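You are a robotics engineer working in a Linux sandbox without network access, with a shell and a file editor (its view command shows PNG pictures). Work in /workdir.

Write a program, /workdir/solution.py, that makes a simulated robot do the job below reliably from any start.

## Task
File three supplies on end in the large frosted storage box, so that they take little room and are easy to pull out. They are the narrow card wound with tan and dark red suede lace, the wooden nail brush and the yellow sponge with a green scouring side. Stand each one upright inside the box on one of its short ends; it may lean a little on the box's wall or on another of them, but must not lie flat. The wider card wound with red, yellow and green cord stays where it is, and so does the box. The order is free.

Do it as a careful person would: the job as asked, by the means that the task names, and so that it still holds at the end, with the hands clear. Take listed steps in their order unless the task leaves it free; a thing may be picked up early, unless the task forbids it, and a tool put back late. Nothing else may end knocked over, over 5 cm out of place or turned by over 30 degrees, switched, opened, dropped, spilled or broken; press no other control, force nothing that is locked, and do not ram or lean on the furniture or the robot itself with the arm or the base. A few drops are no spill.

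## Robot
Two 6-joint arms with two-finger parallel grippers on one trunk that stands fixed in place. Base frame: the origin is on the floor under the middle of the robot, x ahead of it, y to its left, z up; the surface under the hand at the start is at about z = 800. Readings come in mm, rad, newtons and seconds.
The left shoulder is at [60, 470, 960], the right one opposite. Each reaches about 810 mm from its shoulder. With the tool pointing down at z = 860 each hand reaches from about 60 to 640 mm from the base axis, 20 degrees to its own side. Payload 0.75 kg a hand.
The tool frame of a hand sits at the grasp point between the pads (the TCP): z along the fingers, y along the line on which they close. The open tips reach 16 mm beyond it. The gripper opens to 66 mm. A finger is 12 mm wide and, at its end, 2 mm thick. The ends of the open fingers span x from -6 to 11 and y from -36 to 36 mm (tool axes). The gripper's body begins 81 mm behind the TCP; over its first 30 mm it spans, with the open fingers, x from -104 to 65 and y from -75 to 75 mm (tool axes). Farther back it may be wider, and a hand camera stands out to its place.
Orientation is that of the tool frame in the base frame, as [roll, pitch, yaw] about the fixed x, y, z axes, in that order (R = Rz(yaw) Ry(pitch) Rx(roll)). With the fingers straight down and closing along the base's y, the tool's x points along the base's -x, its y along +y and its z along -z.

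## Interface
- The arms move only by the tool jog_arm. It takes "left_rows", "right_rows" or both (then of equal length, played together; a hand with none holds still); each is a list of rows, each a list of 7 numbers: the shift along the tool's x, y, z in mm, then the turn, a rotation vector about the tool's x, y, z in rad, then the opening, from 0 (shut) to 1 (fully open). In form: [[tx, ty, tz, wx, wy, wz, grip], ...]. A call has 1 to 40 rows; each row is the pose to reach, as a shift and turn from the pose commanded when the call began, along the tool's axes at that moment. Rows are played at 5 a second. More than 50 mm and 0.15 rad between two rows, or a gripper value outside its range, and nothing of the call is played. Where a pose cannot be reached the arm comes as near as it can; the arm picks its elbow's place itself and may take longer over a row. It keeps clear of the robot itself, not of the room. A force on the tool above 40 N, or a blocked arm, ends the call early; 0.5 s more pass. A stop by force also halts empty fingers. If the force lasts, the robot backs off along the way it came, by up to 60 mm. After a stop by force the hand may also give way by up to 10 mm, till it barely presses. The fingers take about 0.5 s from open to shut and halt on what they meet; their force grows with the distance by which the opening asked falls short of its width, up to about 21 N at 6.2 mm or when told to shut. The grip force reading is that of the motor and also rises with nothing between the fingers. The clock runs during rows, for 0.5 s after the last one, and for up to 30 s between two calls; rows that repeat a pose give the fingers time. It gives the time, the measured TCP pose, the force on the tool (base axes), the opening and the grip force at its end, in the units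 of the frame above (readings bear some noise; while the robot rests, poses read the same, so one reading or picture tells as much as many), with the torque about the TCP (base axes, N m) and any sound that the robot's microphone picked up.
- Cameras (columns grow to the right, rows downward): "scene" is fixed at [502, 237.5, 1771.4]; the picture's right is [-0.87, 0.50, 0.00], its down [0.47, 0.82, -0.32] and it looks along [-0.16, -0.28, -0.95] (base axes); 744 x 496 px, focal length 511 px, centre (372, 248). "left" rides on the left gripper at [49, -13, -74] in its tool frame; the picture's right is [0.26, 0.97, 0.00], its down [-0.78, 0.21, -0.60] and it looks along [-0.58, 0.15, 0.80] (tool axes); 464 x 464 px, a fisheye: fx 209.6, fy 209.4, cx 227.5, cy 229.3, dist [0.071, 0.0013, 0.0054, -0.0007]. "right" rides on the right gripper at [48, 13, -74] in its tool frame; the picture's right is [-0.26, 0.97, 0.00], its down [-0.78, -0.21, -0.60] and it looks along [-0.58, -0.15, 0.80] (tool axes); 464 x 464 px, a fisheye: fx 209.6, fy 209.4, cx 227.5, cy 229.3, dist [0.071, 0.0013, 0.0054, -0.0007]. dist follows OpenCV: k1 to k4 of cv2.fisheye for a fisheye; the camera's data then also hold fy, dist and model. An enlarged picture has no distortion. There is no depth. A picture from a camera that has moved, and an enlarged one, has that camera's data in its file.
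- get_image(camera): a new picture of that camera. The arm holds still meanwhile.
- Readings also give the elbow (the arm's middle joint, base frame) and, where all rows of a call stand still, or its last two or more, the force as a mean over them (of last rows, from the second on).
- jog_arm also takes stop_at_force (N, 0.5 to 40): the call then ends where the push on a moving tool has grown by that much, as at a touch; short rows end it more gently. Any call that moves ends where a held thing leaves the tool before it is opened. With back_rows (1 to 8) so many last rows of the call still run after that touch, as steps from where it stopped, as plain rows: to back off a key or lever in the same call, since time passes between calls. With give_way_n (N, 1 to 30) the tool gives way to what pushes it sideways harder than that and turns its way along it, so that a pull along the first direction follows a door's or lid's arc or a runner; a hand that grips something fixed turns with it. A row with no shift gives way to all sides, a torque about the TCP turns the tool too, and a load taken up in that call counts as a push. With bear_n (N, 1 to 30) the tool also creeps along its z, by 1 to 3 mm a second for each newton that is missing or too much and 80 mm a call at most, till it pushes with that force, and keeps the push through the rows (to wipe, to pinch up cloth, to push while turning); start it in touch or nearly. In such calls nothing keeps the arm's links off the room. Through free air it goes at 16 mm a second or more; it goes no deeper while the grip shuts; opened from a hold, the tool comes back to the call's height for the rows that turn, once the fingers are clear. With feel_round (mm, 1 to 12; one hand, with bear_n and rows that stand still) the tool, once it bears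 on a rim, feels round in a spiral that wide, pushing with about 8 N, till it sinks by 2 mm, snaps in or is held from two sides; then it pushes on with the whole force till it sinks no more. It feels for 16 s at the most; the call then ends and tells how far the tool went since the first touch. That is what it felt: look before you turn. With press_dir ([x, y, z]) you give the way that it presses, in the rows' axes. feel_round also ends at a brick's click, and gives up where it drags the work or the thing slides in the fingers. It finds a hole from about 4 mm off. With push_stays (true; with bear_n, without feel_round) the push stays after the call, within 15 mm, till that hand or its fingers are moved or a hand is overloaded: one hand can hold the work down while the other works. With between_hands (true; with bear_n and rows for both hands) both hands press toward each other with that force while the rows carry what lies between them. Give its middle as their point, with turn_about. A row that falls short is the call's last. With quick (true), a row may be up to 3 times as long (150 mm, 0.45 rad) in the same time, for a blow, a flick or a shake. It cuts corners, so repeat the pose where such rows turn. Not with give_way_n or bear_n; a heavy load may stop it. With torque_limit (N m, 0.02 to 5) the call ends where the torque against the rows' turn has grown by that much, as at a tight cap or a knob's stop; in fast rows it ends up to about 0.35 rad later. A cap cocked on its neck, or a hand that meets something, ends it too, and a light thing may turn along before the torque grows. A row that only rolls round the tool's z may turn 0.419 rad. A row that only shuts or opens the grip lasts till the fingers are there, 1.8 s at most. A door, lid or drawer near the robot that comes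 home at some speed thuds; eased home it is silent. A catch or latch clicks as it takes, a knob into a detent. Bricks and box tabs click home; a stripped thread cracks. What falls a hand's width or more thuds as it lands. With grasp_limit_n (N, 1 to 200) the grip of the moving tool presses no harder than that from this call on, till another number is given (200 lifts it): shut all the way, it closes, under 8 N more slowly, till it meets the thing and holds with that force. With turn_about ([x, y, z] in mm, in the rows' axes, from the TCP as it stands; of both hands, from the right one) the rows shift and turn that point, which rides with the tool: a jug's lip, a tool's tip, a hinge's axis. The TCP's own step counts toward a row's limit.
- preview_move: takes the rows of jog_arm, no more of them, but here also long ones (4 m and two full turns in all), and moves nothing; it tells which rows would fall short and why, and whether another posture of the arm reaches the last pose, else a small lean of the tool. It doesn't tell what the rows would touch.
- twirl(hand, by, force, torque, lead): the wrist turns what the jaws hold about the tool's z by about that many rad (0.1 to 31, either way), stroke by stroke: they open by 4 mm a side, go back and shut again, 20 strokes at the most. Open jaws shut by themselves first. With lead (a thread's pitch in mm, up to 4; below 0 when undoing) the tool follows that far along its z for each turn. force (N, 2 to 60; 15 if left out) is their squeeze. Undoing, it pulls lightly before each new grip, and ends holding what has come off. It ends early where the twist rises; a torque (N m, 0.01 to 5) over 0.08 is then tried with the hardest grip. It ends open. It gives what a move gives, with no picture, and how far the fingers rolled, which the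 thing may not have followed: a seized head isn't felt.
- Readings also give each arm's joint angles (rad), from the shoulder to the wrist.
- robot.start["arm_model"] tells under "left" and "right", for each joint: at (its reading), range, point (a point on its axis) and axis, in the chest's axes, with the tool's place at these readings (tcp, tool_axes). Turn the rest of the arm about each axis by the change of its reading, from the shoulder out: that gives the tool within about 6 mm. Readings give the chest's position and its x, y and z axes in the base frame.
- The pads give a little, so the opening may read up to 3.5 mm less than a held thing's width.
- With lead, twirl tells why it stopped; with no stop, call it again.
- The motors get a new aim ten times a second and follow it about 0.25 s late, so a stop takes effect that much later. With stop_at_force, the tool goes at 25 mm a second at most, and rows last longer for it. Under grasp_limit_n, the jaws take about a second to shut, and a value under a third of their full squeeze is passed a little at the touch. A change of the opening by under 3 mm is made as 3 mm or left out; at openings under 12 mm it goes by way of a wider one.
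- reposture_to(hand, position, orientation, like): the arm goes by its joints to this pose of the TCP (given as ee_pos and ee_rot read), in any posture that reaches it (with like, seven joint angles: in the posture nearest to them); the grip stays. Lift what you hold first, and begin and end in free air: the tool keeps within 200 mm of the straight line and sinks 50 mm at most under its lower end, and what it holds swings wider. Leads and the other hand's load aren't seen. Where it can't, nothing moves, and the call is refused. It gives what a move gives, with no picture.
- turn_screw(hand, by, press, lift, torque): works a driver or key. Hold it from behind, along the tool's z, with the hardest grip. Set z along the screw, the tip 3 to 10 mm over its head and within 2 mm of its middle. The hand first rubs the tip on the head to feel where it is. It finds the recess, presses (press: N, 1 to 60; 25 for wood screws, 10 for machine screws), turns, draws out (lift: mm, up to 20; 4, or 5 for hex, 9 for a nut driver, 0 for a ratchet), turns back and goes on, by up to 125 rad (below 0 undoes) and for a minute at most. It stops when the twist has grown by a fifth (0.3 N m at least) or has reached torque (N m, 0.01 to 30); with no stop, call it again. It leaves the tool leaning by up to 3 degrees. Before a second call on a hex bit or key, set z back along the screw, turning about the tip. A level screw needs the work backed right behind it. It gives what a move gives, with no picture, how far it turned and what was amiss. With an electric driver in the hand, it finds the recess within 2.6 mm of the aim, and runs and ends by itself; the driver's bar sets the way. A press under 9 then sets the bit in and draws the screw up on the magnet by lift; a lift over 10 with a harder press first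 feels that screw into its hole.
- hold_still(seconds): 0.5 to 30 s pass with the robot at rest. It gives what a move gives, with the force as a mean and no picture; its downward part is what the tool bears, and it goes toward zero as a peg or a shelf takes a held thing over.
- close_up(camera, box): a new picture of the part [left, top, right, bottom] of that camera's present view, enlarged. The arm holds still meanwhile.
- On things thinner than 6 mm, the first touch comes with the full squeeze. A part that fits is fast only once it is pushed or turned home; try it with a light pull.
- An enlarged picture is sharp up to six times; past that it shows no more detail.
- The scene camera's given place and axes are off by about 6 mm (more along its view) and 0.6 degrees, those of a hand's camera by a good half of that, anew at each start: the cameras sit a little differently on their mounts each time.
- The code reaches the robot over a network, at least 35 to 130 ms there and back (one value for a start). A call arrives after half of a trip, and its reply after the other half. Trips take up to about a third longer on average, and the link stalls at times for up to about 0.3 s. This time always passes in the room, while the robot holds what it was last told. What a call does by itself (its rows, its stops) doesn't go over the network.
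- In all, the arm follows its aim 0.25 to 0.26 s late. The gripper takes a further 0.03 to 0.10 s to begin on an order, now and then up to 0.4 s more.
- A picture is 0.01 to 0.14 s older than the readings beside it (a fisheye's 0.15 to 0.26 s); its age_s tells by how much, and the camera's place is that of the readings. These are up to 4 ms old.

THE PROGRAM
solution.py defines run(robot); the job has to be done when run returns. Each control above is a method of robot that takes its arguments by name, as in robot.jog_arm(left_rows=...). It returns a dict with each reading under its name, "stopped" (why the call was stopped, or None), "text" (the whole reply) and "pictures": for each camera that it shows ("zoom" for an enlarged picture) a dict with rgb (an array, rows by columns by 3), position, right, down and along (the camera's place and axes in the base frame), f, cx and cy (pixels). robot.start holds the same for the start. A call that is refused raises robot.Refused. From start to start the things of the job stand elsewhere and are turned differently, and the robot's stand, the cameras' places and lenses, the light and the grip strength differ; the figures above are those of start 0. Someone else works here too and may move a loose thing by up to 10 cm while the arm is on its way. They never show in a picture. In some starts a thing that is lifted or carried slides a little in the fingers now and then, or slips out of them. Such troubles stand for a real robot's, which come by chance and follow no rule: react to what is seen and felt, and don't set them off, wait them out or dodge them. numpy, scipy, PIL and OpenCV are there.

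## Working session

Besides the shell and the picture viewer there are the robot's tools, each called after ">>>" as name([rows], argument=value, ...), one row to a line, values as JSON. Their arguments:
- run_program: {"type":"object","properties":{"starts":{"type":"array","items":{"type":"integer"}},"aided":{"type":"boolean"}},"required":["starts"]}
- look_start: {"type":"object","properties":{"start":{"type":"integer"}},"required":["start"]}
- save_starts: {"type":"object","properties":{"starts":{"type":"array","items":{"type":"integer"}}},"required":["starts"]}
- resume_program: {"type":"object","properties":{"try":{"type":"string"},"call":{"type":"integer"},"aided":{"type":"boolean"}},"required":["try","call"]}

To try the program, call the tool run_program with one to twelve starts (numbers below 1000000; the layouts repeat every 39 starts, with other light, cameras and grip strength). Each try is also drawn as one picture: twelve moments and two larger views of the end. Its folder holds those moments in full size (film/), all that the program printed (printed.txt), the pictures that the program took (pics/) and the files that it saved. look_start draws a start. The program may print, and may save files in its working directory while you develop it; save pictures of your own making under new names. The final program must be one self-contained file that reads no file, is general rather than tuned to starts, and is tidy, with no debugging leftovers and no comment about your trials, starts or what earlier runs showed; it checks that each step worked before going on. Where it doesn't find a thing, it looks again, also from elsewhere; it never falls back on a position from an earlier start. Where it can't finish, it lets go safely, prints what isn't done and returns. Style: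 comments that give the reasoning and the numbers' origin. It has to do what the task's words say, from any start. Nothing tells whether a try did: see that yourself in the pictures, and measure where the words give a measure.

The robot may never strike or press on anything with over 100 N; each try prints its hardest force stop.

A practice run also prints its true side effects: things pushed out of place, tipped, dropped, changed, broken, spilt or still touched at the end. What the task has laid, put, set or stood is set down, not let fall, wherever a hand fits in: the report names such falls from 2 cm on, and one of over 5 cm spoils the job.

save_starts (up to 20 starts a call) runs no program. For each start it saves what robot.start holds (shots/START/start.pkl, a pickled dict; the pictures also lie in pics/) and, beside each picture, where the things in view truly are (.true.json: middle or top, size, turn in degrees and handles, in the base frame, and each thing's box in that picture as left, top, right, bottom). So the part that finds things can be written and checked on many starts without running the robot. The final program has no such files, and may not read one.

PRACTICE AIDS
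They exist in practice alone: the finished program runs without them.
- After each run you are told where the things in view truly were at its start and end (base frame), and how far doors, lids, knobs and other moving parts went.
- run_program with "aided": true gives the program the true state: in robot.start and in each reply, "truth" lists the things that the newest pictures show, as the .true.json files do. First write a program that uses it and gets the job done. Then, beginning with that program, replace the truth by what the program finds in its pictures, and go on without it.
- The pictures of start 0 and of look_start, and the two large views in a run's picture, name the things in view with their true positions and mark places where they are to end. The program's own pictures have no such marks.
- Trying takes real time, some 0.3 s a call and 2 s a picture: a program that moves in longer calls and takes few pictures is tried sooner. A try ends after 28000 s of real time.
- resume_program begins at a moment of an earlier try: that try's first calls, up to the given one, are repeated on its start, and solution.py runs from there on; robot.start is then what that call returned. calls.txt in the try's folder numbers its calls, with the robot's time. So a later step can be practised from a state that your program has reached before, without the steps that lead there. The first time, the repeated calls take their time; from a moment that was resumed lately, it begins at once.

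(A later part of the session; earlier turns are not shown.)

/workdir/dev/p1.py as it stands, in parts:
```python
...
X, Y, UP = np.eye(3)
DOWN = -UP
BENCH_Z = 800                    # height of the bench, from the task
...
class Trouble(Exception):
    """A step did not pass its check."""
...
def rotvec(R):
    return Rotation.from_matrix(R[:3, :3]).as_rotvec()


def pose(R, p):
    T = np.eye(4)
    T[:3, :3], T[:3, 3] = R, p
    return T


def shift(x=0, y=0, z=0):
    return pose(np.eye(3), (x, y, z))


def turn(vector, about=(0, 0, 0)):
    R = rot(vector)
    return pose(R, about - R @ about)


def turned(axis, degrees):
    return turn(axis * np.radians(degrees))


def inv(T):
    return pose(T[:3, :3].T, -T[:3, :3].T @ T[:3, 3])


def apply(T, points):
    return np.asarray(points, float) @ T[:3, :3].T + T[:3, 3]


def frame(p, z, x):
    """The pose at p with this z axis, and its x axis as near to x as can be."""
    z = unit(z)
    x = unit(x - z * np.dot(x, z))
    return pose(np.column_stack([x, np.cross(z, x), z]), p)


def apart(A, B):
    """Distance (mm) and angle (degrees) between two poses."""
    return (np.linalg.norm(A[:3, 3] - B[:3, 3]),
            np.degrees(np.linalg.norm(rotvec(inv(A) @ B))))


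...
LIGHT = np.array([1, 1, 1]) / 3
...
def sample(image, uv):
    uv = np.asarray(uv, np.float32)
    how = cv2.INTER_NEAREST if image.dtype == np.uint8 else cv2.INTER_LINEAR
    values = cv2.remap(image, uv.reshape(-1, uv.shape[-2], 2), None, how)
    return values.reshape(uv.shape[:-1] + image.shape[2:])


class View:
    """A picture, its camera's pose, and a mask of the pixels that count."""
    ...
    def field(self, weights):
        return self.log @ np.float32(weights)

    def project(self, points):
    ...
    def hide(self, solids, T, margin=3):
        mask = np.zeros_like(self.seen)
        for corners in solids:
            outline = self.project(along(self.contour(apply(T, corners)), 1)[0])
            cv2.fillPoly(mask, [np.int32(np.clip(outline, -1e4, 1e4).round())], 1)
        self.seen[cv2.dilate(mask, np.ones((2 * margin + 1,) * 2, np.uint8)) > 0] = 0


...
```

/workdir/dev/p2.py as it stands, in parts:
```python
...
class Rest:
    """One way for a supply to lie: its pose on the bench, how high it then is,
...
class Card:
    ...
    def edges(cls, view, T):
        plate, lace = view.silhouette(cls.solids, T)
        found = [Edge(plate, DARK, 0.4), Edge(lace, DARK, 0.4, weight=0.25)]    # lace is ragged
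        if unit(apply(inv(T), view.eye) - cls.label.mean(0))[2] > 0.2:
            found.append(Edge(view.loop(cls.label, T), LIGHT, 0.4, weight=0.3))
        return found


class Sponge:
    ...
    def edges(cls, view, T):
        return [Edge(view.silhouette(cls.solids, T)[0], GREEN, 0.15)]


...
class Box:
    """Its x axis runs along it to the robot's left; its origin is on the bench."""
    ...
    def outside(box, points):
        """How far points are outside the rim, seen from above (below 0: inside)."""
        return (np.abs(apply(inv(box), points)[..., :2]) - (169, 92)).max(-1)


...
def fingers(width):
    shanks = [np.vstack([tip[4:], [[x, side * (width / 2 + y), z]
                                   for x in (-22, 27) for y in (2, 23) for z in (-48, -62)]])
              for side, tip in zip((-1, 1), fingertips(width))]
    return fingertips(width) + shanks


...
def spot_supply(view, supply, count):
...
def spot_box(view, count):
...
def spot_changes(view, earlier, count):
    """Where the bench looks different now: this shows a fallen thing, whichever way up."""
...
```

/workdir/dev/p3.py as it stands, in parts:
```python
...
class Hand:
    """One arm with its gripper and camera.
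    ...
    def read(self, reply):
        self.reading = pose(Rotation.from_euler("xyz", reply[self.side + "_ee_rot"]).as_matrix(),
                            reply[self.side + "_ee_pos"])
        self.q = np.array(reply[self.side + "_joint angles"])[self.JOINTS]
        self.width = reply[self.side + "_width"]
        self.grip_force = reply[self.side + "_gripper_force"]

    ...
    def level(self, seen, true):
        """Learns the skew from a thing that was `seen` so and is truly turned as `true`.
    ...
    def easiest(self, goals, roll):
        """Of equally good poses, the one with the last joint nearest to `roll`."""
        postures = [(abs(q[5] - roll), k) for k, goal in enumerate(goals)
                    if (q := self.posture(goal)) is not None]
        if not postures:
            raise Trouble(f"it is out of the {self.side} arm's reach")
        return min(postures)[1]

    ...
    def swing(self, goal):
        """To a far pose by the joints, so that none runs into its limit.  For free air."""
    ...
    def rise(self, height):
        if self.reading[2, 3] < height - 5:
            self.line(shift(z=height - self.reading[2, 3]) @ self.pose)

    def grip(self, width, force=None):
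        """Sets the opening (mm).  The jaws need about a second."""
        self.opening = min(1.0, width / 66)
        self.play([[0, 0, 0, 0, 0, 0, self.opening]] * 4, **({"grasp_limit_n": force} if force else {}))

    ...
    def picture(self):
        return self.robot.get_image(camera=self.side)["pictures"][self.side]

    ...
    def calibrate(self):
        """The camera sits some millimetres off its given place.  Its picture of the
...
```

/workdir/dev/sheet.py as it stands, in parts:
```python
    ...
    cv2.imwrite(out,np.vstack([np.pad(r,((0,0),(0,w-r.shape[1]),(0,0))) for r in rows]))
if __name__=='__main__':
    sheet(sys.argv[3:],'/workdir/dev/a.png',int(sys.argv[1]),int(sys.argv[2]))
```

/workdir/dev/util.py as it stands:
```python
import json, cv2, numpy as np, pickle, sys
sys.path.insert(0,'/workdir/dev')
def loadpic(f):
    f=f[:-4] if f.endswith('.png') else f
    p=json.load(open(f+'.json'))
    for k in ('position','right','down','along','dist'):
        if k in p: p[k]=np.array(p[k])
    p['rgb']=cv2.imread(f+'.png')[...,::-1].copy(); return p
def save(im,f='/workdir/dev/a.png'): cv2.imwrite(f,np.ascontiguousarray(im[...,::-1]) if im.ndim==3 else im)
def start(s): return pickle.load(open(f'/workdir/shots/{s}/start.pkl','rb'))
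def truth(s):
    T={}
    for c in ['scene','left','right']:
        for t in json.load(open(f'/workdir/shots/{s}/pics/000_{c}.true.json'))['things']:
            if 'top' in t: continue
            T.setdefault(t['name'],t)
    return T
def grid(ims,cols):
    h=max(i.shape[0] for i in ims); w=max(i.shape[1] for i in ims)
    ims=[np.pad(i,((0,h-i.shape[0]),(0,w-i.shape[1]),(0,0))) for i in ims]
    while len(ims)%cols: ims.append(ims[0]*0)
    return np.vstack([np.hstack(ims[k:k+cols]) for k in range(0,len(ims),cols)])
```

```bash
cd /workdir/dev; cat > p4.py <<'E'
# ---------------------------------------------------------------- the job

# The card goes first because its sharp outline shows how the hands truly sit;
# the brush, wood against wood, relies on that.
SUPPLIES = (Card, Sponge, Brush)
TRAVEL = 1045    # TCP height at which a thing hanging 105 mm below clears those in the box


class Job:
    def __init__(self, robot):
        self.robot = robot
        self.left, self.right = Hand(robot, "left"), Hand(robot, "right")
        self.first_scene = None
        self.box = None        # as the scene camera places it
        self.lying = {}        # supply: (pose of the bench under it, its Rest)
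        self.standing = {}     # supply: its pose in the box's frame
        self.link = None       # takes poses seen by the left hand to those seen by the right

    # -- finding things

    def park(self, hand):
        """Out of the scene camera's way, beside the robot's own shoulder."""
        hand.rise(TRAVEL)
        hand.swing(frame((290, 640 * hand.sign, 1060), DOWN, np.array([-0.8, -0.6 * hand.sign, 0])))

    def enlarged(self, scene, place):
        """A close-up 480 mm wide: at 0.65 mm a pixel the shapes are true to a pixel or two."""
        middle = scene.project(place[:3, 3] + 20 * UP)
        size = np.array(scene.seen.shape[::-1])
        span = size * min(1, 480 * scene.picture["f"] / np.linalg.norm(place[:3, 3] - scene.eye) / size[0])
        corner = np.clip(middle - span / 2, 0, size - span)
        reply = self.robot.close_up(camera="scene", box=[int(v) for v in (*corner, *(corner + span))])
        return View(reply["pictures"]["zoom"])

    def hide_standing(self, view, box, but=None):
        for supply, place in self.standing.items():
            if supply is not but:
                view.hide(supply.solids, box @ place, 6)

    def identify(self, view, supply, place, rests, yaws):
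        """The best fit of a supply lying near `place`: support, bench pose, Rest."""
        self.hide_standing(view, self.box)
        fits = []
        for rest in rests:
            for yaw in yaws:
                found, support = fit(view, supply.edges, place @ turned(UP, yaw) @ rest.pose,
                                     (15, 15, 3), (0.5, 0.5, 10), slide=30, spin=12)
                fits.append((support, found @ inv(rest.pose), rest))
        return max(fits, key=lambda entry: entry[0])

    def survey(self):
        """Finds the box and all supplies that are not yet standing."""
        for hand in (self.left, self.right):
            self.park(hand)
        scene = View(self.robot.get_image(camera="scene")["pictures"]["scene"])
        self.first_scene = self.first_scene or scene
        best = (0, None)
        for place in spot_box(scene, 3):
            box, support = fit(self.enlarged(scene, place), Box.edges, place,
                               (12, 12, 2), (0.3, 0.3, 3), slide=20, spin=3)
            best = max(best, (support, box), key=lambda entry: entry[0])
            if support > 0.6:
                break
        if best[0] < 0.4:
            raise Trouble("the box is not to be seen")
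        ahead = best[1][:3, 0] * np.sign(best[1][1, 0])
        self.box = frame((*best[1][:2, 3], BENCH_Z), UP, ahead)

        self.hide_standing(scene, self.box)
        self.lying = {}
        for supply in SUPPLIES:
            if supply in self.standing:
                continue
            searches = [(place, supply.rests[:1], (-15, 15)) for place in spot_supply(scene, supply, 4)]
            if scene is not self.first_scene:
                searches += [(place, supply.rests, range(0, 180 if supply.symmetric else 360, 30))
                             for place in spot_changes(scene, self.first_scene, 4)]
            best = (0.55,)
            for place, rests, yaws in searches:
                found = self.identify(self.enlarged(scene, place), supply, place, rests, yaws)
                best = max(best, found, key=lambda entry: entry[0])
                if best[0] > 0.75:
                    break
            if len(best) > 1:
                self.lying[supply] = best[1:]

    def see(self, hand, supply, guess, move, tilt, hidden=(), least=0.55, **search):
        """Where the hand's camera puts a supply that should be near `guess`."""
        view = hand.look()
        for solids, place in hidden:
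            view.hide(solids, place, 6)
        found, support = fit(view, supply.edges, guess, move, tilt, **search)
        if support < least:
            raise Trouble(f"the {hand.side} hand does not see it where it should be")
        return found

    def see_box(self, guess, move, tilt, held=None, **search):
        view = self.right.look()
        light = view.field(LIGHT)
        view.seen[light < np.percentile(light, 80) - 1.3] = 0    # the black gripper has no colour to go by
        self.hide_standing(view, guess)
        if held:
            view.hide(held[0].solids, self.right.pose @ held[1], 8)
        found, support = fit(view, Box.edges, guess, move, tilt, pivot=self.right.pose[:3, 3], **search)
        if support < 0.35:
            raise Trouble("the right hand does not see the box where it should be")
        return found

    def overlook(self):
        """Brings the empty right hand over the box and gives the box's pose as it sees it."""
        right = self.right
        right.rise(TRAVEL)
        right.grip(66)
        right.swing(self.box @ frame((-40, -10, 260), DOWN, Y))
        right.calibrate()
        if right.skew is None:
            return right.level(self.see_box(self.box, 8, 4, slide=30, spin=8), self.box)
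        return self.see_box(self.box, 8, 1.5, slide=24, spin=3)

    # -- picking up

    def grasp_over_rim(self, supply, bench, rest):
        """The grasp, in the frame of the bench under the supply, tipped as little
        as lets the gripper's body (its size is from the task) pass over the rim."""
        body = np.array([[x, y, -81] for x in np.linspace(-104, 65, 12) for y in np.linspace(-75, 75, 11)])
        options = []
        for pitch in range(-12, 13, 3):
            for roll in range(-6, 7, 2):
                grasp = (frame((supply.waist, 0, rest.grasp + 0.5 * abs(roll)), DOWN, X)
                         @ turned(Y, pitch) @ turned(X, roll))
                points = apply(bench @ grasp, body)
                near = np.abs(Box.outside(self.box, points)) < 15
                depth = max(bench[2, 3] + Box.height + 4 - points[near, 2], default=0)
                options.append((10 * max(depth, 0) + abs(pitch) + 2 * abs(roll), grasp))
        return min(options, key=lambda entry: entry[0])[1]

    def pick(self, hand, supply):
        """Takes a lying supply from above; gives its pose in the tool's frame."""
        bench, rest = self.lying.pop(supply)
        # A supply with two like ends is taken whichever way spares the wrist;
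        # 1.5 rad is where the left one has to be for handing over.
        turns = (0, 180) if supply.symmetric else (0,)
        flip = turns[hand.easiest([bench @ turned(UP, a) @ frame((0, 0, 150), DOWN, X) for a in turns], 1.5)]
        bench = bench @ turned(UP, flip)
        grasp = self.grasp_over_rim(supply, bench, rest)
        clear = rest.height + 16 + 5 - grasp[2, 3]    # tips, 16 mm beyond the TCP, just over its top

        def look(move, tilt, **search):
            return self.see(hand, supply, bench @ rest.pose, move, (tilt, tilt, 4), **search) @ inv(rest.pose)

        hand.rise(TRAVEL)
        hand.grip(66)
        hand.swing(shift(z=TRAVEL - 30 - BENCH_Z - grasp[2, 3]) @ bench @ grasp)
        hand.line(shift(z=clear + 60) @ bench @ grasp)
        hand.calibrate()
        if hand.skew is None:
            bench = hand.level(look(8, 4, slide=36, spin=10, pivot=hand.pose[:3, 3]), bench)
        else:
            bench = look(8, 0.7, slide=36, spin=10)
        hand.grip(min(66, rest.width + 18))    # no wider than needed, for the neighbours' sake
        margin = np.clip((hand.width - rest.width) / 2 - 0.3, 0.7, 2)
        for _ in range(3):
            above = shift(z=clear) @ bench @ grasp
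            hand.line(above, 10)
            hand.settle(above, (3, margin, 3))
            bench = look(4, 0.7, slide=14, spin=4)
            off = inv(shift(z=clear) @ bench @ grasp) @ hand.pose
            if abs(off[1, 3]) < margin + 0.3 and abs(off[0, 3]) < 5:
                break
        goal = pose(hand.pose[:3, :3], (bench @ grasp)[:3, 3])
        hand.line(goal, 5, stop_at_force=25)    # the joints' friction alone reads up to 20 N
        if hand.pose[2, 3] > goal[2, 3] + 5:
            raise Trouble("the fingers met something on the way down")
        held = inv(hand.pose) @ bench @ rest.pose
        hand.grip(0, supply.squeeze)
        if not 0.7 * rest.width < hand.width < rest.width + 4:
            raise Trouble("the fingers did not close on its sides")
        hand.line(shift(z=50) @ hand.pose, 10)
        return inv(hand.pose) @ self.see(hand, supply, hand.pose @ held, 3, 2, slide=10, spin=4)

    # -- handing over

    def hand_over(self, supply, held):
        """Passes a supply from left to right; gives its pose in the right tool's frame."""
        left, right = self.left, self.right
        # Both tools point 45 degrees down at each other, where both arms reach well.
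        offer = shift(380, 100, 960) @ turned(UP, -8) @ frame((0, 0, 0), (0, -1, -1), UP)
        left.rise(TRAVEL - 60)
        left.swing(offer)
        left.settle(offer, 3)
        seen = self.see(left, supply, left.pose @ held, 3, 2, slide=10, spin=4)
        held = inv(left.pose) @ seen

        # The fingertips wait 10 mm short of the thing's top end.
        short = supply.ends[1] + 16 + 10
        if self.link is None:
            # The right camera looks at the same face as the left one.
            lookout = frame((short, 0, 0), -X, -held[2, :3])
            thing = seen
            right.swing(thing @ shift(50) @ lookout)
            for back, move, tilt, slide in ((30, 10, 5, 36), (0, 4, 3, 14), (0, 2, 2, 0)):
                right.line(thing @ shift(back) @ lookout, 10)
                thing = self.see(right, supply, thing, move, tilt, [(fingers(left.width), thing @ inv(held))],
                                 slide=slide, spin=2 * tilt)
            self.link = thing @ inv(seen)
        thing = self.link @ seen
        sides = (Y, -Y) if supply.across is UP else (UP,)    # where its camera goes; not on the bristles' side
        grasps = [frame(supply.pinch, -X, side) for side in sides]
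        grasp = grasps[right.easiest([thing @ grasp for grasp in grasps], 0.7)]
        ready = thing @ shift(short - supply.pinch[0]) @ grasp
        if apart(right.pose, ready)[0] > 30:
            right.swing(thing @ shift(50) @ inv(thing) @ ready)
        else:
            right.swing(ready)
        right.line(ready, 10)
        right.line(thing @ grasp, 6)
        right.settle(thing @ grasp, 2)
        right.grip(0, supply.squeeze)
        # Shut on nothing, the fingers read no width and under 4 N.
        if not supply.pinched[0] <= right.width <= supply.pinched[1] or right.width + right.grip_force < 6:
            raise Trouble("the right fingers missed it")

        left.grip(66)
        left.line(left.pose @ shift(z=-30), 6)
        seen = self.see(left, supply, seen, 4, 2, [(fingers(right.width), inv(self.link) @ right.pose)],
                        slide=14, spin=4)
        left.line(shift(y=110, z=70) @ left.pose)
        # The flat pads centre the thing and turn it square to themselves.
        held = inv(right.pose) @ self.link @ seen
        axis = held[:3, :3] @ supply.across
        held = turn(np.cross(axis, Y) * np.sign(axis[1])) @ held
        held[1, 3] = 0
        return held

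    # -- standing it up

    def stand(self, supply, held):
        right = self.right
        distance, aside, lean = supply.slot
        # Its face (the card's label, the brush's back) is toward the open box.
        upright = frame((Box.end_wall + distance, aside, Box.floor), X, UP)
        places = [upright @ turned(Y, -lean) @ turned(X, roll) @ shift(-supply.ends[0])
                  for roll in ((0, 180) if supply.across is UP else (0,))]
        place = places[right.easiest([self.box @ place @ inv(held) for place in places], 0.5)]
        tool = place @ inv(held)
        over = shift(z=TRAVEL - BENCH_Z - tool[2, 3])

        right.line(shift(y=-40, z=TRAVEL - right.pose[2, 3]) @ right.pose)
        right.swing(over @ self.box @ tool)
        box = self.see_box(self.box, 8, 1.5, (supply, held), slide=24, spin=3)
        right.line(over @ box @ tool)
        right.line(shift(z=30) @ box @ tool, 15)
        box = self.see_box(box, 3, 0.7, (supply, held), slide=8)
        right.line(shift(z=24) @ box @ tool, 5)
        right.settle(shift(z=24) @ box @ tool, (2, 1.2, 4) if supply.across is UP else (1.2, 2, 4))
        # A steady descent keeps the joints' friction steady, so 3 N can be felt.
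        right.line(shift(z=12) @ box @ tool, 4)
        for _ in range(3):    # a stop well above the floor is believed only if it comes again
            touched = right.line(shift(z=-7) @ box @ tool, 2, stop_at_force=3)
            if not touched or right.pose[2, 3] < (box @ tool)[2, 3] + 3:
                break

        # There is little room at the wall, so the fingers open only a little, and
        # follow the wall's way as they rise so that the thing tips toward it.
        right.grip(right.width + (7 if supply is Card else 16))
        toward_wall = -box[:3, 0] * (supply is Card)
        right.line(shift(*(10 * UP + 2 * toward_wall)) @ right.pose, 3)
        right.line(shift(*(12 * UP + 4 * toward_wall)) @ right.pose, 3)
        right.line(shift(z=20) @ right.pose, 6)
        self.standing[supply] = place

    def check_standing(self):
        """Looks into the box and forgets those that do not stand there."""
        box = self.overlook()
        for supply, place in list(self.standing.items()):
            view = self.right.look()
            self.hide_standing(view, box, but=supply)
            found, support = fit(view, supply.edges, box @ place, 5, 6, slide=12, spin=6,
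                                 pivot=apply(box @ place, (supply.ends[0], 0, 0)))
            self.standing[supply] = inv(box) @ found

    def work(self):
        self.survey()
        self.overlook()
        for supply in SUPPLIES:
            held = self.pick(self.left, supply)
            held = self.hand_over(supply, held)
            self.stand(supply, held)
            self.check_standing()


def run(robot):
    Job(robot).work()
E
cat > dbg.py <<'E'


# ======================= dev only
import pickle, sys, traceback, time
np.set_printoptions(suppress=True, linewidth=200)
_N = [0]; _CALLS = [0]; _TRUTH = {}; _JOB = []
def _tr():
    out = []
    for k, t in _TRUTH.items():
        if k == 'sponge':
            c = np.array(t['corners']); out.append(f"S{[int(v) for v in t['centre']]} top{t['top_z']:.0f}")
        else: out.append(f"{k[0].upper() if k[0]!='s' else 'C'}{[int(v) for v in t['centre']]} y{t['yaw']:.0f} t{t['tilt']}")
    _TRUTH.clear()
    return ' '.join(out).replace(', ', ',')
class _Robot:
    def __init__(s, r): s._r = r; s.start = r.start; s.Refused = r.Refused
    def __getattr__(s, k):
        def call(**kw):
            r = getattr(s._r, k)(**kw); _CALLS[0] += 1
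            if k in ('get_image', 'close_up'):
                _TRUTH.clear()
                for t in r.get('truth') or []:
                    if t['name'] in ('sponge', 'nail brush', 'suede lace card', 'frosted storage box') and 'centre' in t: _TRUTH[t['name']] = t
            elif r.get('stopped'): print(f'      [{_CALLS[0]}] STOP', r['stopped'][:110])
            if k == 'jog_arm':
                for line in r['text'].split('\n'):
                    if any(w in line for w in ('sound', 'thud', 'heard', 'short')): print(f'      [{_CALLS[0]}]', line[:160])
            return r
        return call
_fit = fit
def fit(view, edges, guess, move, tilt, **kw):
    T, sc = _fit(view, edges, guess, move, tilt, **kw)
    f = sys._getframe(1); names = []
    while f and len(names) < 2:
        if f.f_code.co_name not in ('see', 'look', 'see_box', 'wrapped'): names.append(f.f_code.co_name)
        f = f.f_back
    who = getattr(edges, '__self__', None); who = who.__name__ if who else 'tips'
    if names[0] == 'identify': return T, sc
    _N[0] += 1
    pickle.dump(dict(pic=view.picture, camera=view.camera, seen=view.seen, who=who, guess=guess, T=T, sc=sc, args=(move, tilt), kw=kw, truth=dict(_TRUTH),
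                     hands={h.side: (h.pose, h.width, h.mount) for h in (_JOB[0].left, _JOB[0].right)}), open(f'v{_N[0]:03d}_{names[0]}_{who}.pkl', 'wb'))
    print(f'   {_N[0]:2d} [{_CALLS[0]}] {names[0]} {who} {sc:.2f}', (T[:3, 3] - guess[:3, 3]).round(1), np.degrees(rotvec(T @ inv(guess))).round(1), _tr() if names[0] in ('check_standing',) and _TRUTH else '')
    return T, sc
def _wrap(cls, name, after):
    old = getattr(cls, name)
    def wrapped(self, *a, **k):
        r = old(self, *a, **k); after(self, r, *a, **k); return r
    setattr(cls, name, wrapped)
def _ident(s, r, view, supply, place, rests, yaws):
    _N[0] += 1
    pickle.dump(dict(pic=view.picture, camera=view.camera, seen=view.seen, who=supply.__name__, guess=place, T=r[1] @ r[2].pose, sc=r[0], truth=dict(_TRUTH)), open(f'v{_N[0]:03d}_identify_{supply.__name__}.pkl', 'wb'))
    print(f'   {_N[0]:2d} identify {supply.__name__} {r[0]:.2f} rest {supply.rests.index(r[2])}', r[1][:3, 3].round(), round(np.degrees(rotvec(r[1])[2])))
_wrap(Job, 'identify', _ident)
_wrap(Job, 'survey', lambda s, r: pickle.dump(s.first_scene.picture, open('scene.pkl', 'wb')))
_wrap(Hand, 'grip', lambda s, r, w, force=None: w == 0 and print(f'      [{_CALLS[0]}] {s.side} shut', s.width, s.grip_force))
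_wrap(Hand, 'level', lambda s, r, *a: print('      skew', s.side, np.degrees(s.skew).round(1)))
_settle = Hand.settle
def settle(s, goal, within=1.5):
    n = _CALLS[0]; _settle(s, goal, within); print('      settle', _CALLS[0] - n, (inv(goal) @ s.pose)[:3, 3].round(1))
Hand.settle = settle
def _held(tag):
    def f(s, r, *a):
        print(f'  {tag} -> ', r[:3, 3].round(1), 'axis', r[:3, 0].round(3), r[:3, 2].round(3))
    return f
_wrap(Job, 'pick', _held('picked')); _wrap(Job, 'hand_over', _held('handed'))
_line = Hand.line
def line(s, goal, step=25, **o):
    r = _line(s, goal, step, **o)
    if o: print(f'      [{_CALLS[0]}] down', o, r, (s.pose[:3, 3] - goal[:3, 3]).round(1))
    if o.get('stop_at_force') == 3: s.picture(); print('      touch', _tr())
    return r
Hand.line = line
def run(robot):
    sys.stdout = open('out.txt', 'w', buffering=1)
    job = Job(_Robot(robot)); _JOB.append(job)
    try: job.work()
    except Exception: traceback.print_exc(file=sys.stdout)
E
cat > mk.sh <<'E'
cd /workdir/dev; cat p1.py p2.py p3.py p4.py > final.py; cat final.py dbg.py $1 > ../solution.py; python3 -m py_compile ../solution.py
E
sh mk.sh
cat > ov.py <<'E'
from util import *
import glob,os
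exec(open('/workdir/dev/final.py').read())
def load(f):
    e=pickle.load(open(f,'rb')); v=View(e['pic'],e['camera']); v.seen=e['seen']; return e,v
def draw(v,edges,T,im,k,col=(255,0,255)):
    for c in edges(v,T):
        if len(c.points):
            uv=v.project(c.points)
            for (a,b),ok in zip(uv,sample(v.seen,uv)): cv2.circle(im,(int(round((a+.5)*k-.5)),int(round((b+.5)*k-.5))),1,col if ok else (0,255,255),-1)
def over(f,size,T=None):
    e,v=load(f); T=e['T'] if T is None else T; k=2
    im=cv2.resize(v.picture['rgb'],None,fx=k,fy=k,interpolation=cv2.INTER_CUBIC)
    if e['who']!='tips':
        S=globals()[e['who']]; draw(v,S.edges,T,im,k); uv=np.vstack([v.project(c.points) for c in S.edges(v,T)])*k
        uv=np.clip(uv,0,im.shape[1::-1]); c=(uv.max(0)+uv.min(0))/2; h=max((uv.max(0)-uv.min(0)).max()*0.62,size/2)
        im=cv2.getRectSubPix(im,(int(2*h),)*2,tuple(map(float,c)))
    im=cv2.resize(im,(size,size),interpolation=cv2.INTER_AREA); cv2.putText(im,f.split('/')[-2].split('start')[1]+' '+os.path.basename(f)[1:-4]+f" {e['sc']:.2f}",(4,16),0,0.5,(0,0,255),2); return im
if __name__=='__main__':
    cols=int(sys.argv[2]); size=int(sys.argv[3])
    save(grid([over(f,size) for run in sorted(glob.glob(f'/workdir/runs/{sys.argv[1]}*')) for a in sys.argv[4:] for f in sorted(glob.glob(f'{run}/v{int(a):03d}_*.pkl' if a.isdigit() else f'{run}/v*_{a}*.pkl'))],cols))
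E
```

```text
(no output)
```

>>> run_program(starts=[0], aided=true)

```text
start 0: the program ran to its end; ended at 58 s after 29 calls; force stops 0; side effects: suede card is still touched; picture: runs/013_start0/film.png
truly, at the start (base frame, mm): suede lace card middle [365.0, 87.0, 812.0], turned 13.0 degrees; frosted storage box top [412.0, -172.0, 803.0], turned 95.0 degrees; nail brush middle [451.0, 150.0, 817.0], turned -100.0 degrees; sponge middle [451.0, 285.0, 816.0]; frosted storage box middle [412.0, -172.0, 852.0], turned 95.0 degrees; polishing cloth middle [618.0, 60.0, 813.0], its own corners [[680.0, 45.0, 811.0], [662.0, 106.0, 815.0], [549.0, 93.0, 811.0], [571.0, 11.0, 811.0]], 46% lying open; rouge cloth middle [624.0, 65.0, 813.0], its own corners [[689.0, 52.0, 813.0], [670.0, 106.0, 813.0], [561.0, 77.0, 814.0], [575.0, 22.0, 813.0]], 100% lying open; clear cord bag middle [701.0, -52.0, 822.0]
truly, at the end (base frame, mm): suede lace card middle [382.0, 86.0, 980.0], turned 170.0 degrees; frosted storage box top [412.0, -172.0, 803.0], turned 95.0 degrees; nail brush middle [451.0, 150.0, 817.0], turned -100.0 degrees; sponge middle [451.0, 285.0, 816.0]; frosted storage box middle [412.0, -172.0, 852.0], turned 95.0 degrees; polishing cloth middle [618.0, 60.0, 813.0], its own corners [[680.0, 45.0, 811.0], [662.0, 106.0, 815.0], [549.0, 93.0, 811.0], [571.0, 11.0, 811.0]], 46% lying open; rouge cloth middle [624.0, 65.0, 813.0], its own corners [[689.0, 52.0, 813.0], [670.0, 106.0, 813.0], [561.0, 77.0, 814.0], [575.0, 22.0, 813.0]], 100% lying open; gold chain spool middle [724.0, 149.0, 834.0], turned -90.0 degrees; silver chain spool middle [731.0, 68.0, 829.0], turned -90.0 degrees; coil winder crank middle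 [703.0, -420.0, 903.0], turned to 0.0 degrees (shut 0.0, open 360.0); clear cord bag middle [701.0, -52.0, 822.0]; leather cord card middle [730.0, -35.0, 817.0], turned -90.0 degrees; copper wire reel middle [734.0, -370.0, 848.0], turned to 0.0 degrees (shut 0.0, open 360.0); leather offcut middle [797.0, -154.0, 811.0]
truly, parts that move: coil winder crank turns from 0 (shut) to 360 (open) degrees: 0 at the start, 0 to 0 on the way, 0 at the end; copper wire reel turns from 0 (shut) to 360 (open) degrees: 0 at the start, 0 to 0 on the way, 0 at the end
```

```bash
cd /workdir; cut -c1-220 runs/013_start0/out.txt
```

```text
    1 [4] survey Box 0.81 [ -2.4  -4.7 -12.4] [ 0.  -0.2  0. ] 
    2 identify Card 0.70 rest 0 [367.  82. 792.] 107
    3 identify Card 0.38 rest 0 [354. 120. 798.] -73
    4 identify Card 0.18 rest 0 [381. 114. 800.] -153
    5 identify Card 0.28 rest 0 [217. 174. 800.] -90
    6 identify Sponge 1.00 rest 0 [450. 278. 795.] 74
    7 identify Brush 0.80 rest 0 [450. 143. 792.] 81
    8 [13] calibrate tips 0.96 [-0.1 -3.   4.5] [ 0.2 -0.  -0.1] 
    9 [14] overlook Box 0.71 [ 12.1 -12.8  -5.8] [-4.  -1.1 -6.5] 
      skew right [4.  1.1 6.5]
   10 [18] calibrate tips 0.97 [ 6.3 -0.  -7.6] [-0.2 -0.   0.2] 
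   11 [19] pick Card 0.77 [6.3 7.1 5.5] [ 2.5 -2.4 -5.6] 
      skew left [-2.5  2.4  5.6]
      settle 0 [ 0.2 -0.4  0.2]
   12 [22] pick Card 0.76 [-0.4 -0.4  0.6] [-0.7  0.1 -0.7] 
      [23] down {'stop_at_force': 25} False [-0.2 -0.3  0.5]
      [24] left shut 59.2 12.6
   13 [26] pick Card 0.74 [0.7 0.9 1.3] [-2.9  0.4  0.4] 
  picked ->  [20.   1.3  6.4] axis [ 0.999  0.002 -0.037] [-0.037  0.033 -0.999]
      settle 0 [ 0.3  0.  -1.6]
   14 [29] hand_over Card 0.54 [-0.3 -0.   0.1] [0.4 0.5 0.2] 
Traceback (most recent call last):
  File "solution.py", line 1095, in run
    try: job.work()
         ~~~~~~~~^^
  File "solution.py", line 1013, in work
    held = self.hand_over(supply, held)
  File "solution.py", line 1066, in wrapped
    r = old(self, *a, **k); after(self, r, *a, **k); return r
  File "solution.py", line 917, in hand_over
    seen = self.see(left, supply, left.pose @ held, 3, 2, slide=10, spin=4)
  File "solution.py", line 820, in see
    raise Trouble(f"the {hand.side} hand does not see it where it should be")
<run_path>.Trouble: the left hand does not see it where it should be
```

```bash
cd /workdir/dev; wc -l p1.py p2.py p3.py p4.py dbg.py; cat p1.py
```

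```text
  312 p1.py
  208 p2.py
  206 p3.py
  293 p4.py
   77 dbg.py
 1096 total
"""Files three supplies on end in the frosted storage box.

The supplies lie flat, mostly where only the left arm reaches, and the box
stands where only the right arm reaches well.  So the left hand takes each one
from above and holds it out, the right hand takes it by its top end (which is
the quarter turn that is needed) and lowers it to the box's floor.  The sponge
stands free; the card and the brush are too narrow for that and lean on the
box's end wall.

The hands truly lie some millimetres and degrees off their readings.  Every
grasp and every placing is therefore aimed by fitting the known outline of the
thing to a picture from the hand's own camera.

Lengths are in mm.  A pose is a 4 x 4 matrix, in the base frame unless said.
"""
import cv2
import numpy as np
from scipy.spatial.transform import Rotation

X, Y, UP = np.eye(3)
DOWN = -UP
BENCH_Z = 800                    # height of the bench, from the task
BENCH = (150, 720, -520, 640)    # x and y range that the hands can reach


class Trouble(Exception):
    """A step did not pass its check."""


# ---------------------------------------------------------------- geometry

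def unit(v):
    return np.asarray(v, float) / np.linalg.norm(v)


def rot(vector):
    return cv2.Rodrigues(np.asarray(vector, float))[0]


def rotvec(R):
    return Rotation.from_matrix(R[:3, :3]).as_rotvec()


def pose(R, p):
    T = np.eye(4)
    T[:3, :3], T[:3, 3] = R, p
    return T


def shift(x=0, y=0, z=0):
    return pose(np.eye(3), (x, y, z))


def turn(vector, about=(0, 0, 0)):
    R = rot(vector)
    return pose(R, about - R @ about)


def turned(axis, degrees):
    return turn(axis * np.radians(degrees))


def inv(T):
    return pose(T[:3, :3].T, -T[:3, :3].T @ T[:3, 3])


def apply(T, points):
    return np.asarray(points, float) @ T[:3, :3].T + T[:3, 3]


def frame(p, z, x):
    """The pose at p with this z axis, and its x axis as near to x as can be."""
    z = unit(z)
    x = unit(x - z * np.dot(x, z))
    return pose(np.column_stack([x, np.cross(z, x), z]), p)


def apart(A, B):
    """Distance (mm) and angle (degrees) between two poses."""
    return (np.linalg.norm(A[:3, 3] - B[:3, 3]),
            np.degrees(np.linalg.norm(rotvec(inv(A) @ B))))


def rounded(length, width, radius, z):
    """Corner points of a level rectangle with round corners."""
    signs = ((1, 1), (-1, 1), (-1, -1), (1, -1))
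    return np.array([[sx * (length / 2 - radius) + radius * np.cos(a),
                      sy * (width / 2 - radius) + radius * np.sin(a), z]
                     for k, (sx, sy) in enumerate(signs)
                     for a in np.linspace(k, k + 1, 5) * np.pi / 2])


def along(loop, step):
    """Evenly spaced points on a closed line, and its direction at each."""
    loop = np.vstack([loop, loop[:1]])
    way = np.r_[0, np.cumsum(np.linalg.norm(np.diff(loop, axis=0), axis=1))]
    count = max(3, int(way[-1] / step))
    t = (np.arange(count) + 0.5) * way[-1] / count

    def at(t):
        return np.column_stack([np.interp(t, way, column) for column in loop.T])

    return at(t), at(t + 0.2) - at(t - 0.2)


# ---------------------------------------------------------------- pictures

# Weights on log(R, G, B).  In logs a difference between two spots does not
# depend on exposure or colour cast, and the last three hardly on shade.
LIGHT = np.array([1, 1, 1]) / 3
DARK = -LIGHT
ORANGE = np.array([1, 0, -1])    # the brush's wood against the bench's
PALE = -ORANGE                   # the box's milky plastic
GREEN = np.array([-1, 2, -1])    # both layers of the sponge


def sample(image, uv):
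    uv = np.asarray(uv, np.float32)
    how = cv2.INTER_NEAREST if image.dtype == np.uint8 else cv2.INTER_LINEAR
    values = cv2.remap(image, uv.reshape(-1, uv.shape[-2], 2), None, how)
    return values.reshape(uv.shape[:-1] + image.shape[2:])


class View:
    """A picture, its camera's pose, and a mask of the pixels that count."""

    def __init__(self, picture, camera=None):
        self.picture = picture
        if camera is None:
            camera = frame(picture["position"], picture["along"], np.array(picture["right"]))
        self.camera, self.eye = camera, camera[:3, 3]
        # The blur takes the grain out; the 6 keeps noise in the blacks small.
        self.log = np.log(cv2.GaussianBlur(picture["rgb"].astype(np.float32), (0, 0), 0.7) + 6)
        self.seen = np.ones(self.log.shape[:2], np.uint8)
        self.fisheye = picture.get("model") == "fisheye"
        if self.fisheye:    # its picture is black beyond a circle of 240 px
            v, u = np.indices(self.seen.shape)
            self.seen[np.hypot(u - picture["cx"], v - picture["cy"]) > 240] = 0

    def field(self, weights):
        return self.log @ np.float32(weights)

    def project(self, points):
        pic = self.picture
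        x, y, z = np.moveaxis(apply(inv(self.camera), points), -1, 0)
        if self.fisheye:
            r = np.hypot(x, y) + 1e-9
            angle = np.arctan2(r, z)
            scale = angle * np.polyval([*pic["dist"][::-1], 1], angle ** 2) / r
        else:
            scale = 1 / np.maximum(z, 1e-3)
        return np.stack([pic["cx"] + pic["f"] * scale * x,
                         pic["cy"] + pic.get("fy", pic["f"]) * scale * y], -1)

    def flat(self, points, toward):
        """Points as a plain camera aimed at `toward` would see them."""
        aimed = frame(self.eye, toward - self.eye, self.camera[:3, 0] + 0.01 * self.camera[:3, 1])
        d = apply(inv(aimed), points)
        return np.float32(1000 * d[:, :2] / np.maximum(d[:, 2:], 1))

    def contour(self, corners):
        """Those corners of a convex solid that lie on its outline, in order."""
        hull = cv2.convexHull(self.flat(corners, corners.mean(0)), returnPoints=False)
        return corners[hull[:, 0]]

    def silhouette(self, solids, T, step=2.5):
        """For each convex solid, its share of their common outline."""
        solids = [apply(T, corners) for corners in solids]
        shares = []
        for corners in solids:
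            points, ways = along(self.contour(corners), step)
            for other in solids:
                if other is not corners:
                    hull = cv2.convexHull(self.flat(other, other.mean(0)))[:, 0]
                    edge = np.roll(hull, -1, 0) - hull
                    to = self.flat(points, other.mean(0))[:, None] - hull
                    outside = (edge[:, 0] * to[..., 1] <= edge[:, 1] * to[..., 0]).any(1)
                    points, ways = points[outside], ways[outside]
            shares.append((points, ways))
        return shares

    def loop(self, corners, T, step=2.5):
        """Points of a flat closed line, going round the same way as outlines."""
        corners = apply(T, corners)
        points, ways = along(corners, step)
        middle = corners.mean(0)
        normal = np.cross(corners - middle, np.roll(corners, -1, 0) - middle).sum(0)
        return points, ways * np.sign(normal @ (middle - self.eye))

    def hide(self, solids, T, margin=3):
        mask = np.zeros_like(self.seen)
        for corners in solids:
            outline = self.project(along(self.contour(apply(T, corners)), 1)[0])
            cv2.fillPoly(mask, [np.int32(np.clip(outline, -1e4, 1e4).round())], 1)
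        self.seen[cv2.dilate(mask, np.ones((2 * margin + 1,) * 2, np.uint8)) > 0] = 0


class Edge:
    """A stretch of outline.  The field is higher inside it by `contrast` or
    more; with `ridge` (mm), it is higher on a line of that width instead."""

    def __init__(self, line, field, contrast, weight=1.0, ridge=0):
        self.points, self.ways = line
        self.field, self.contrast, self.weight, self.ridge = field, contrast, weight, ridge

    def search(self, view, reach):
        """How well the picture shows this edge up to `reach` px to either side."""
        uv = view.project(self.points)
        seen = sample(view.seen, uv) > 0 if len(uv) else np.zeros(0, bool)
        if not seen.any():
            return None
        points, uv = self.points[seen], uv[seen]
        tangent = view.project(points + self.ways[seen]) - uv
        tangent /= np.linalg.norm(tangent, axis=1, keepdims=True) + 1e-9
        normal = tangent[:, ::-1] * [1, -1]
        line = uv[:, None] + np.arange(-reach, reach + 1)[:, None] * normal[:, None]
        field = view.field(self.field)
        pixels_per_mm = view.picture["f"] / np.linalg.norm(points - view.eye, axis=1)

        def beside(offset):
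            at = line + np.reshape(offset, (-1, 1, 1)) * normal[:, None]
            return sum(sample(field, at + k * tangent[:, None]) for k in (-1.5, 0, 1.5)) / 3

        if self.ridge:
            d = np.maximum(2, 1 + 0.8 * self.ridge * pixels_per_mm)
            crest = (2 * beside(0) + beside(d / 3) + beside(-d / 3)) / 4
            a, b = crest - beside(d), crest - beside(-d)
            answer = np.minimum((a + b) / 2, 2 * np.minimum(a, b))
        else:
            # The step must still be there 3 mm off: the bench's grain is finer.
            d = np.maximum(3, 3 * pixels_per_mm)
            near = (beside(-1) + beside(-2) - beside(1) - beside(2)) / 2
            answer = near * np.clip(2 * (beside(-d) - beside(d)) / self.contrast, 0, 1)
        answer = np.maximum(answer, 0) * sample(view.seen, line) / self.contrast
        return points, uv, normal, answer, np.full(len(uv), self.weight)


def fit(view, edges, guess, move, tilt, slide=0, spin=0, pivot=None):
    """The pose near `guess` at which edges(view, pose) lie on the picture's.

    `move` (mm) and `tilt` (degrees, about `pivot`) tell how far off the guess
    is likely to be, as one number or one for each base axis.  With `slide` (px)
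    and `spin` (degrees) the outline is first searched for as a whole.  Also
    gives the share of the visible outline that the picture bears out.
    """
    scale = np.r_[np.ones(3) * move, np.radians(np.ones(3) * tilt)]
    pivot = guess[:3, 3] if pivot is None else pivot

    def placed(x):
        return shift(*(x * scale)[:3]) @ turn((x * scale)[3:], pivot) @ guess

    x = np.zeros(6)
    for spread in [None] * (slide > 0) + [4, 2.7, 2, 1.4, 1]:    # px, coarse to fine
        reach = int(2.5 * spread + 2) if spread else int(1.5 * slide + 2 * spin)
        found = [hit for edge in edges(view, placed(x)) if (hit := edge.search(view, reach))]
        if sum(len(hit[0]) for hit in found) < 12:
            return guess, 0.0
        points, uv, normal, answer, weight = map(np.concatenate, zip(*found))
        points = apply(inv(placed(x)), points)

        def offsets(x):
            return ((view.project(apply(placed(x), points)) - uv) * normal).sum(1)

        if spread:
            before, middle, after = answer[:, :-2], answer[:, 1:-1], answer[:, 2:]
            peak = (middle > before) & (middle >= after) & (middle > 0.15)
            bend = np.minimum(before + after - 2 * middle, -1e-6)
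            where = np.arange(1 - reach, reach) + 0.5 * (before - after) / bend * peak
            strength = np.tanh(middle) * peak
        else:
            wanted = best_slide(uv, normal, answer, weight, slide, spin)
            trust = 4 * weight / len(weight)
        for _ in range(4):
            now = offsets(x)
            if spread:
                pull = strength ** 2 * np.exp(-0.5 * ((where - now[:, None]) / spread) ** 2)
                total = pull.sum(1)
                wanted = (pull * where).sum(1) / (total + 1e-9)
                # Neighbours err alike, so an outline counts as 60 points at most.
                trust = weight * total / (total + 0.15) / spread ** 2 * min(1, 60 / len(weight))
            J = np.column_stack([(offsets(x + 0.01 * d) - now) / 0.01 for d in np.eye(6)])
            x = x + np.linalg.solve(J.T @ (trust[:, None] * J) + np.eye(6),
                                    J.T @ (trust * (wanted - now)) - x)
    support = (strength * (np.abs(where - offsets(x)[:, None]) < 1.6)).max(1)
    return placed(x), float(support @ weight / weight.sum())


def best_slide(uv, normal, answer, weight, slide, spin):
    """Tries shifts, turns and sizes of a whole outline; gives the best one's offsets."""
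    reach = answer.shape[1] // 2
    soft = cv2.GaussianBlur(cv2.dilate(np.float32(np.tanh(answer)), np.ones((1, 5))), (9, 1), 2)
    arm = uv - uv.mean(0)
    radius = np.linalg.norm(arm, axis=1).max()

    def steps(most):    # in steps of 2.5 px at the outline's far end
        count = int(most * radius / 2.5)
        return np.arange(-count, count + 1) * most / max(count, 1)

    shifts = np.arange(-slide, slide + 1, 2.0)
    effect = np.column_stack([normal, normal[:, 1] * arm[:, 0] - normal[:, 0] * arm[:, 1],
                              (normal * arm).sum(1)])
    best = (-1, None)
    for angle in steps(np.radians(spin)):
        tries = np.stack(np.meshgrid(shifts, shifts, angle, steps(0.04)), -1).reshape(-1, 4)
        offsets = tries @ effect.T
        score = soft[np.arange(len(uv)), np.clip(np.int32(offsets + reach + 0.5), 0, 2 * reach)] @ weight
        score *= 1 - 0.1 * (tries[:, :2] ** 2).sum(1) / slide ** 2    # near beats far in a tie
        if score.max() > best[0]:
            best = (score.max(), offsets[score.argmax()])
    return best[1]
```

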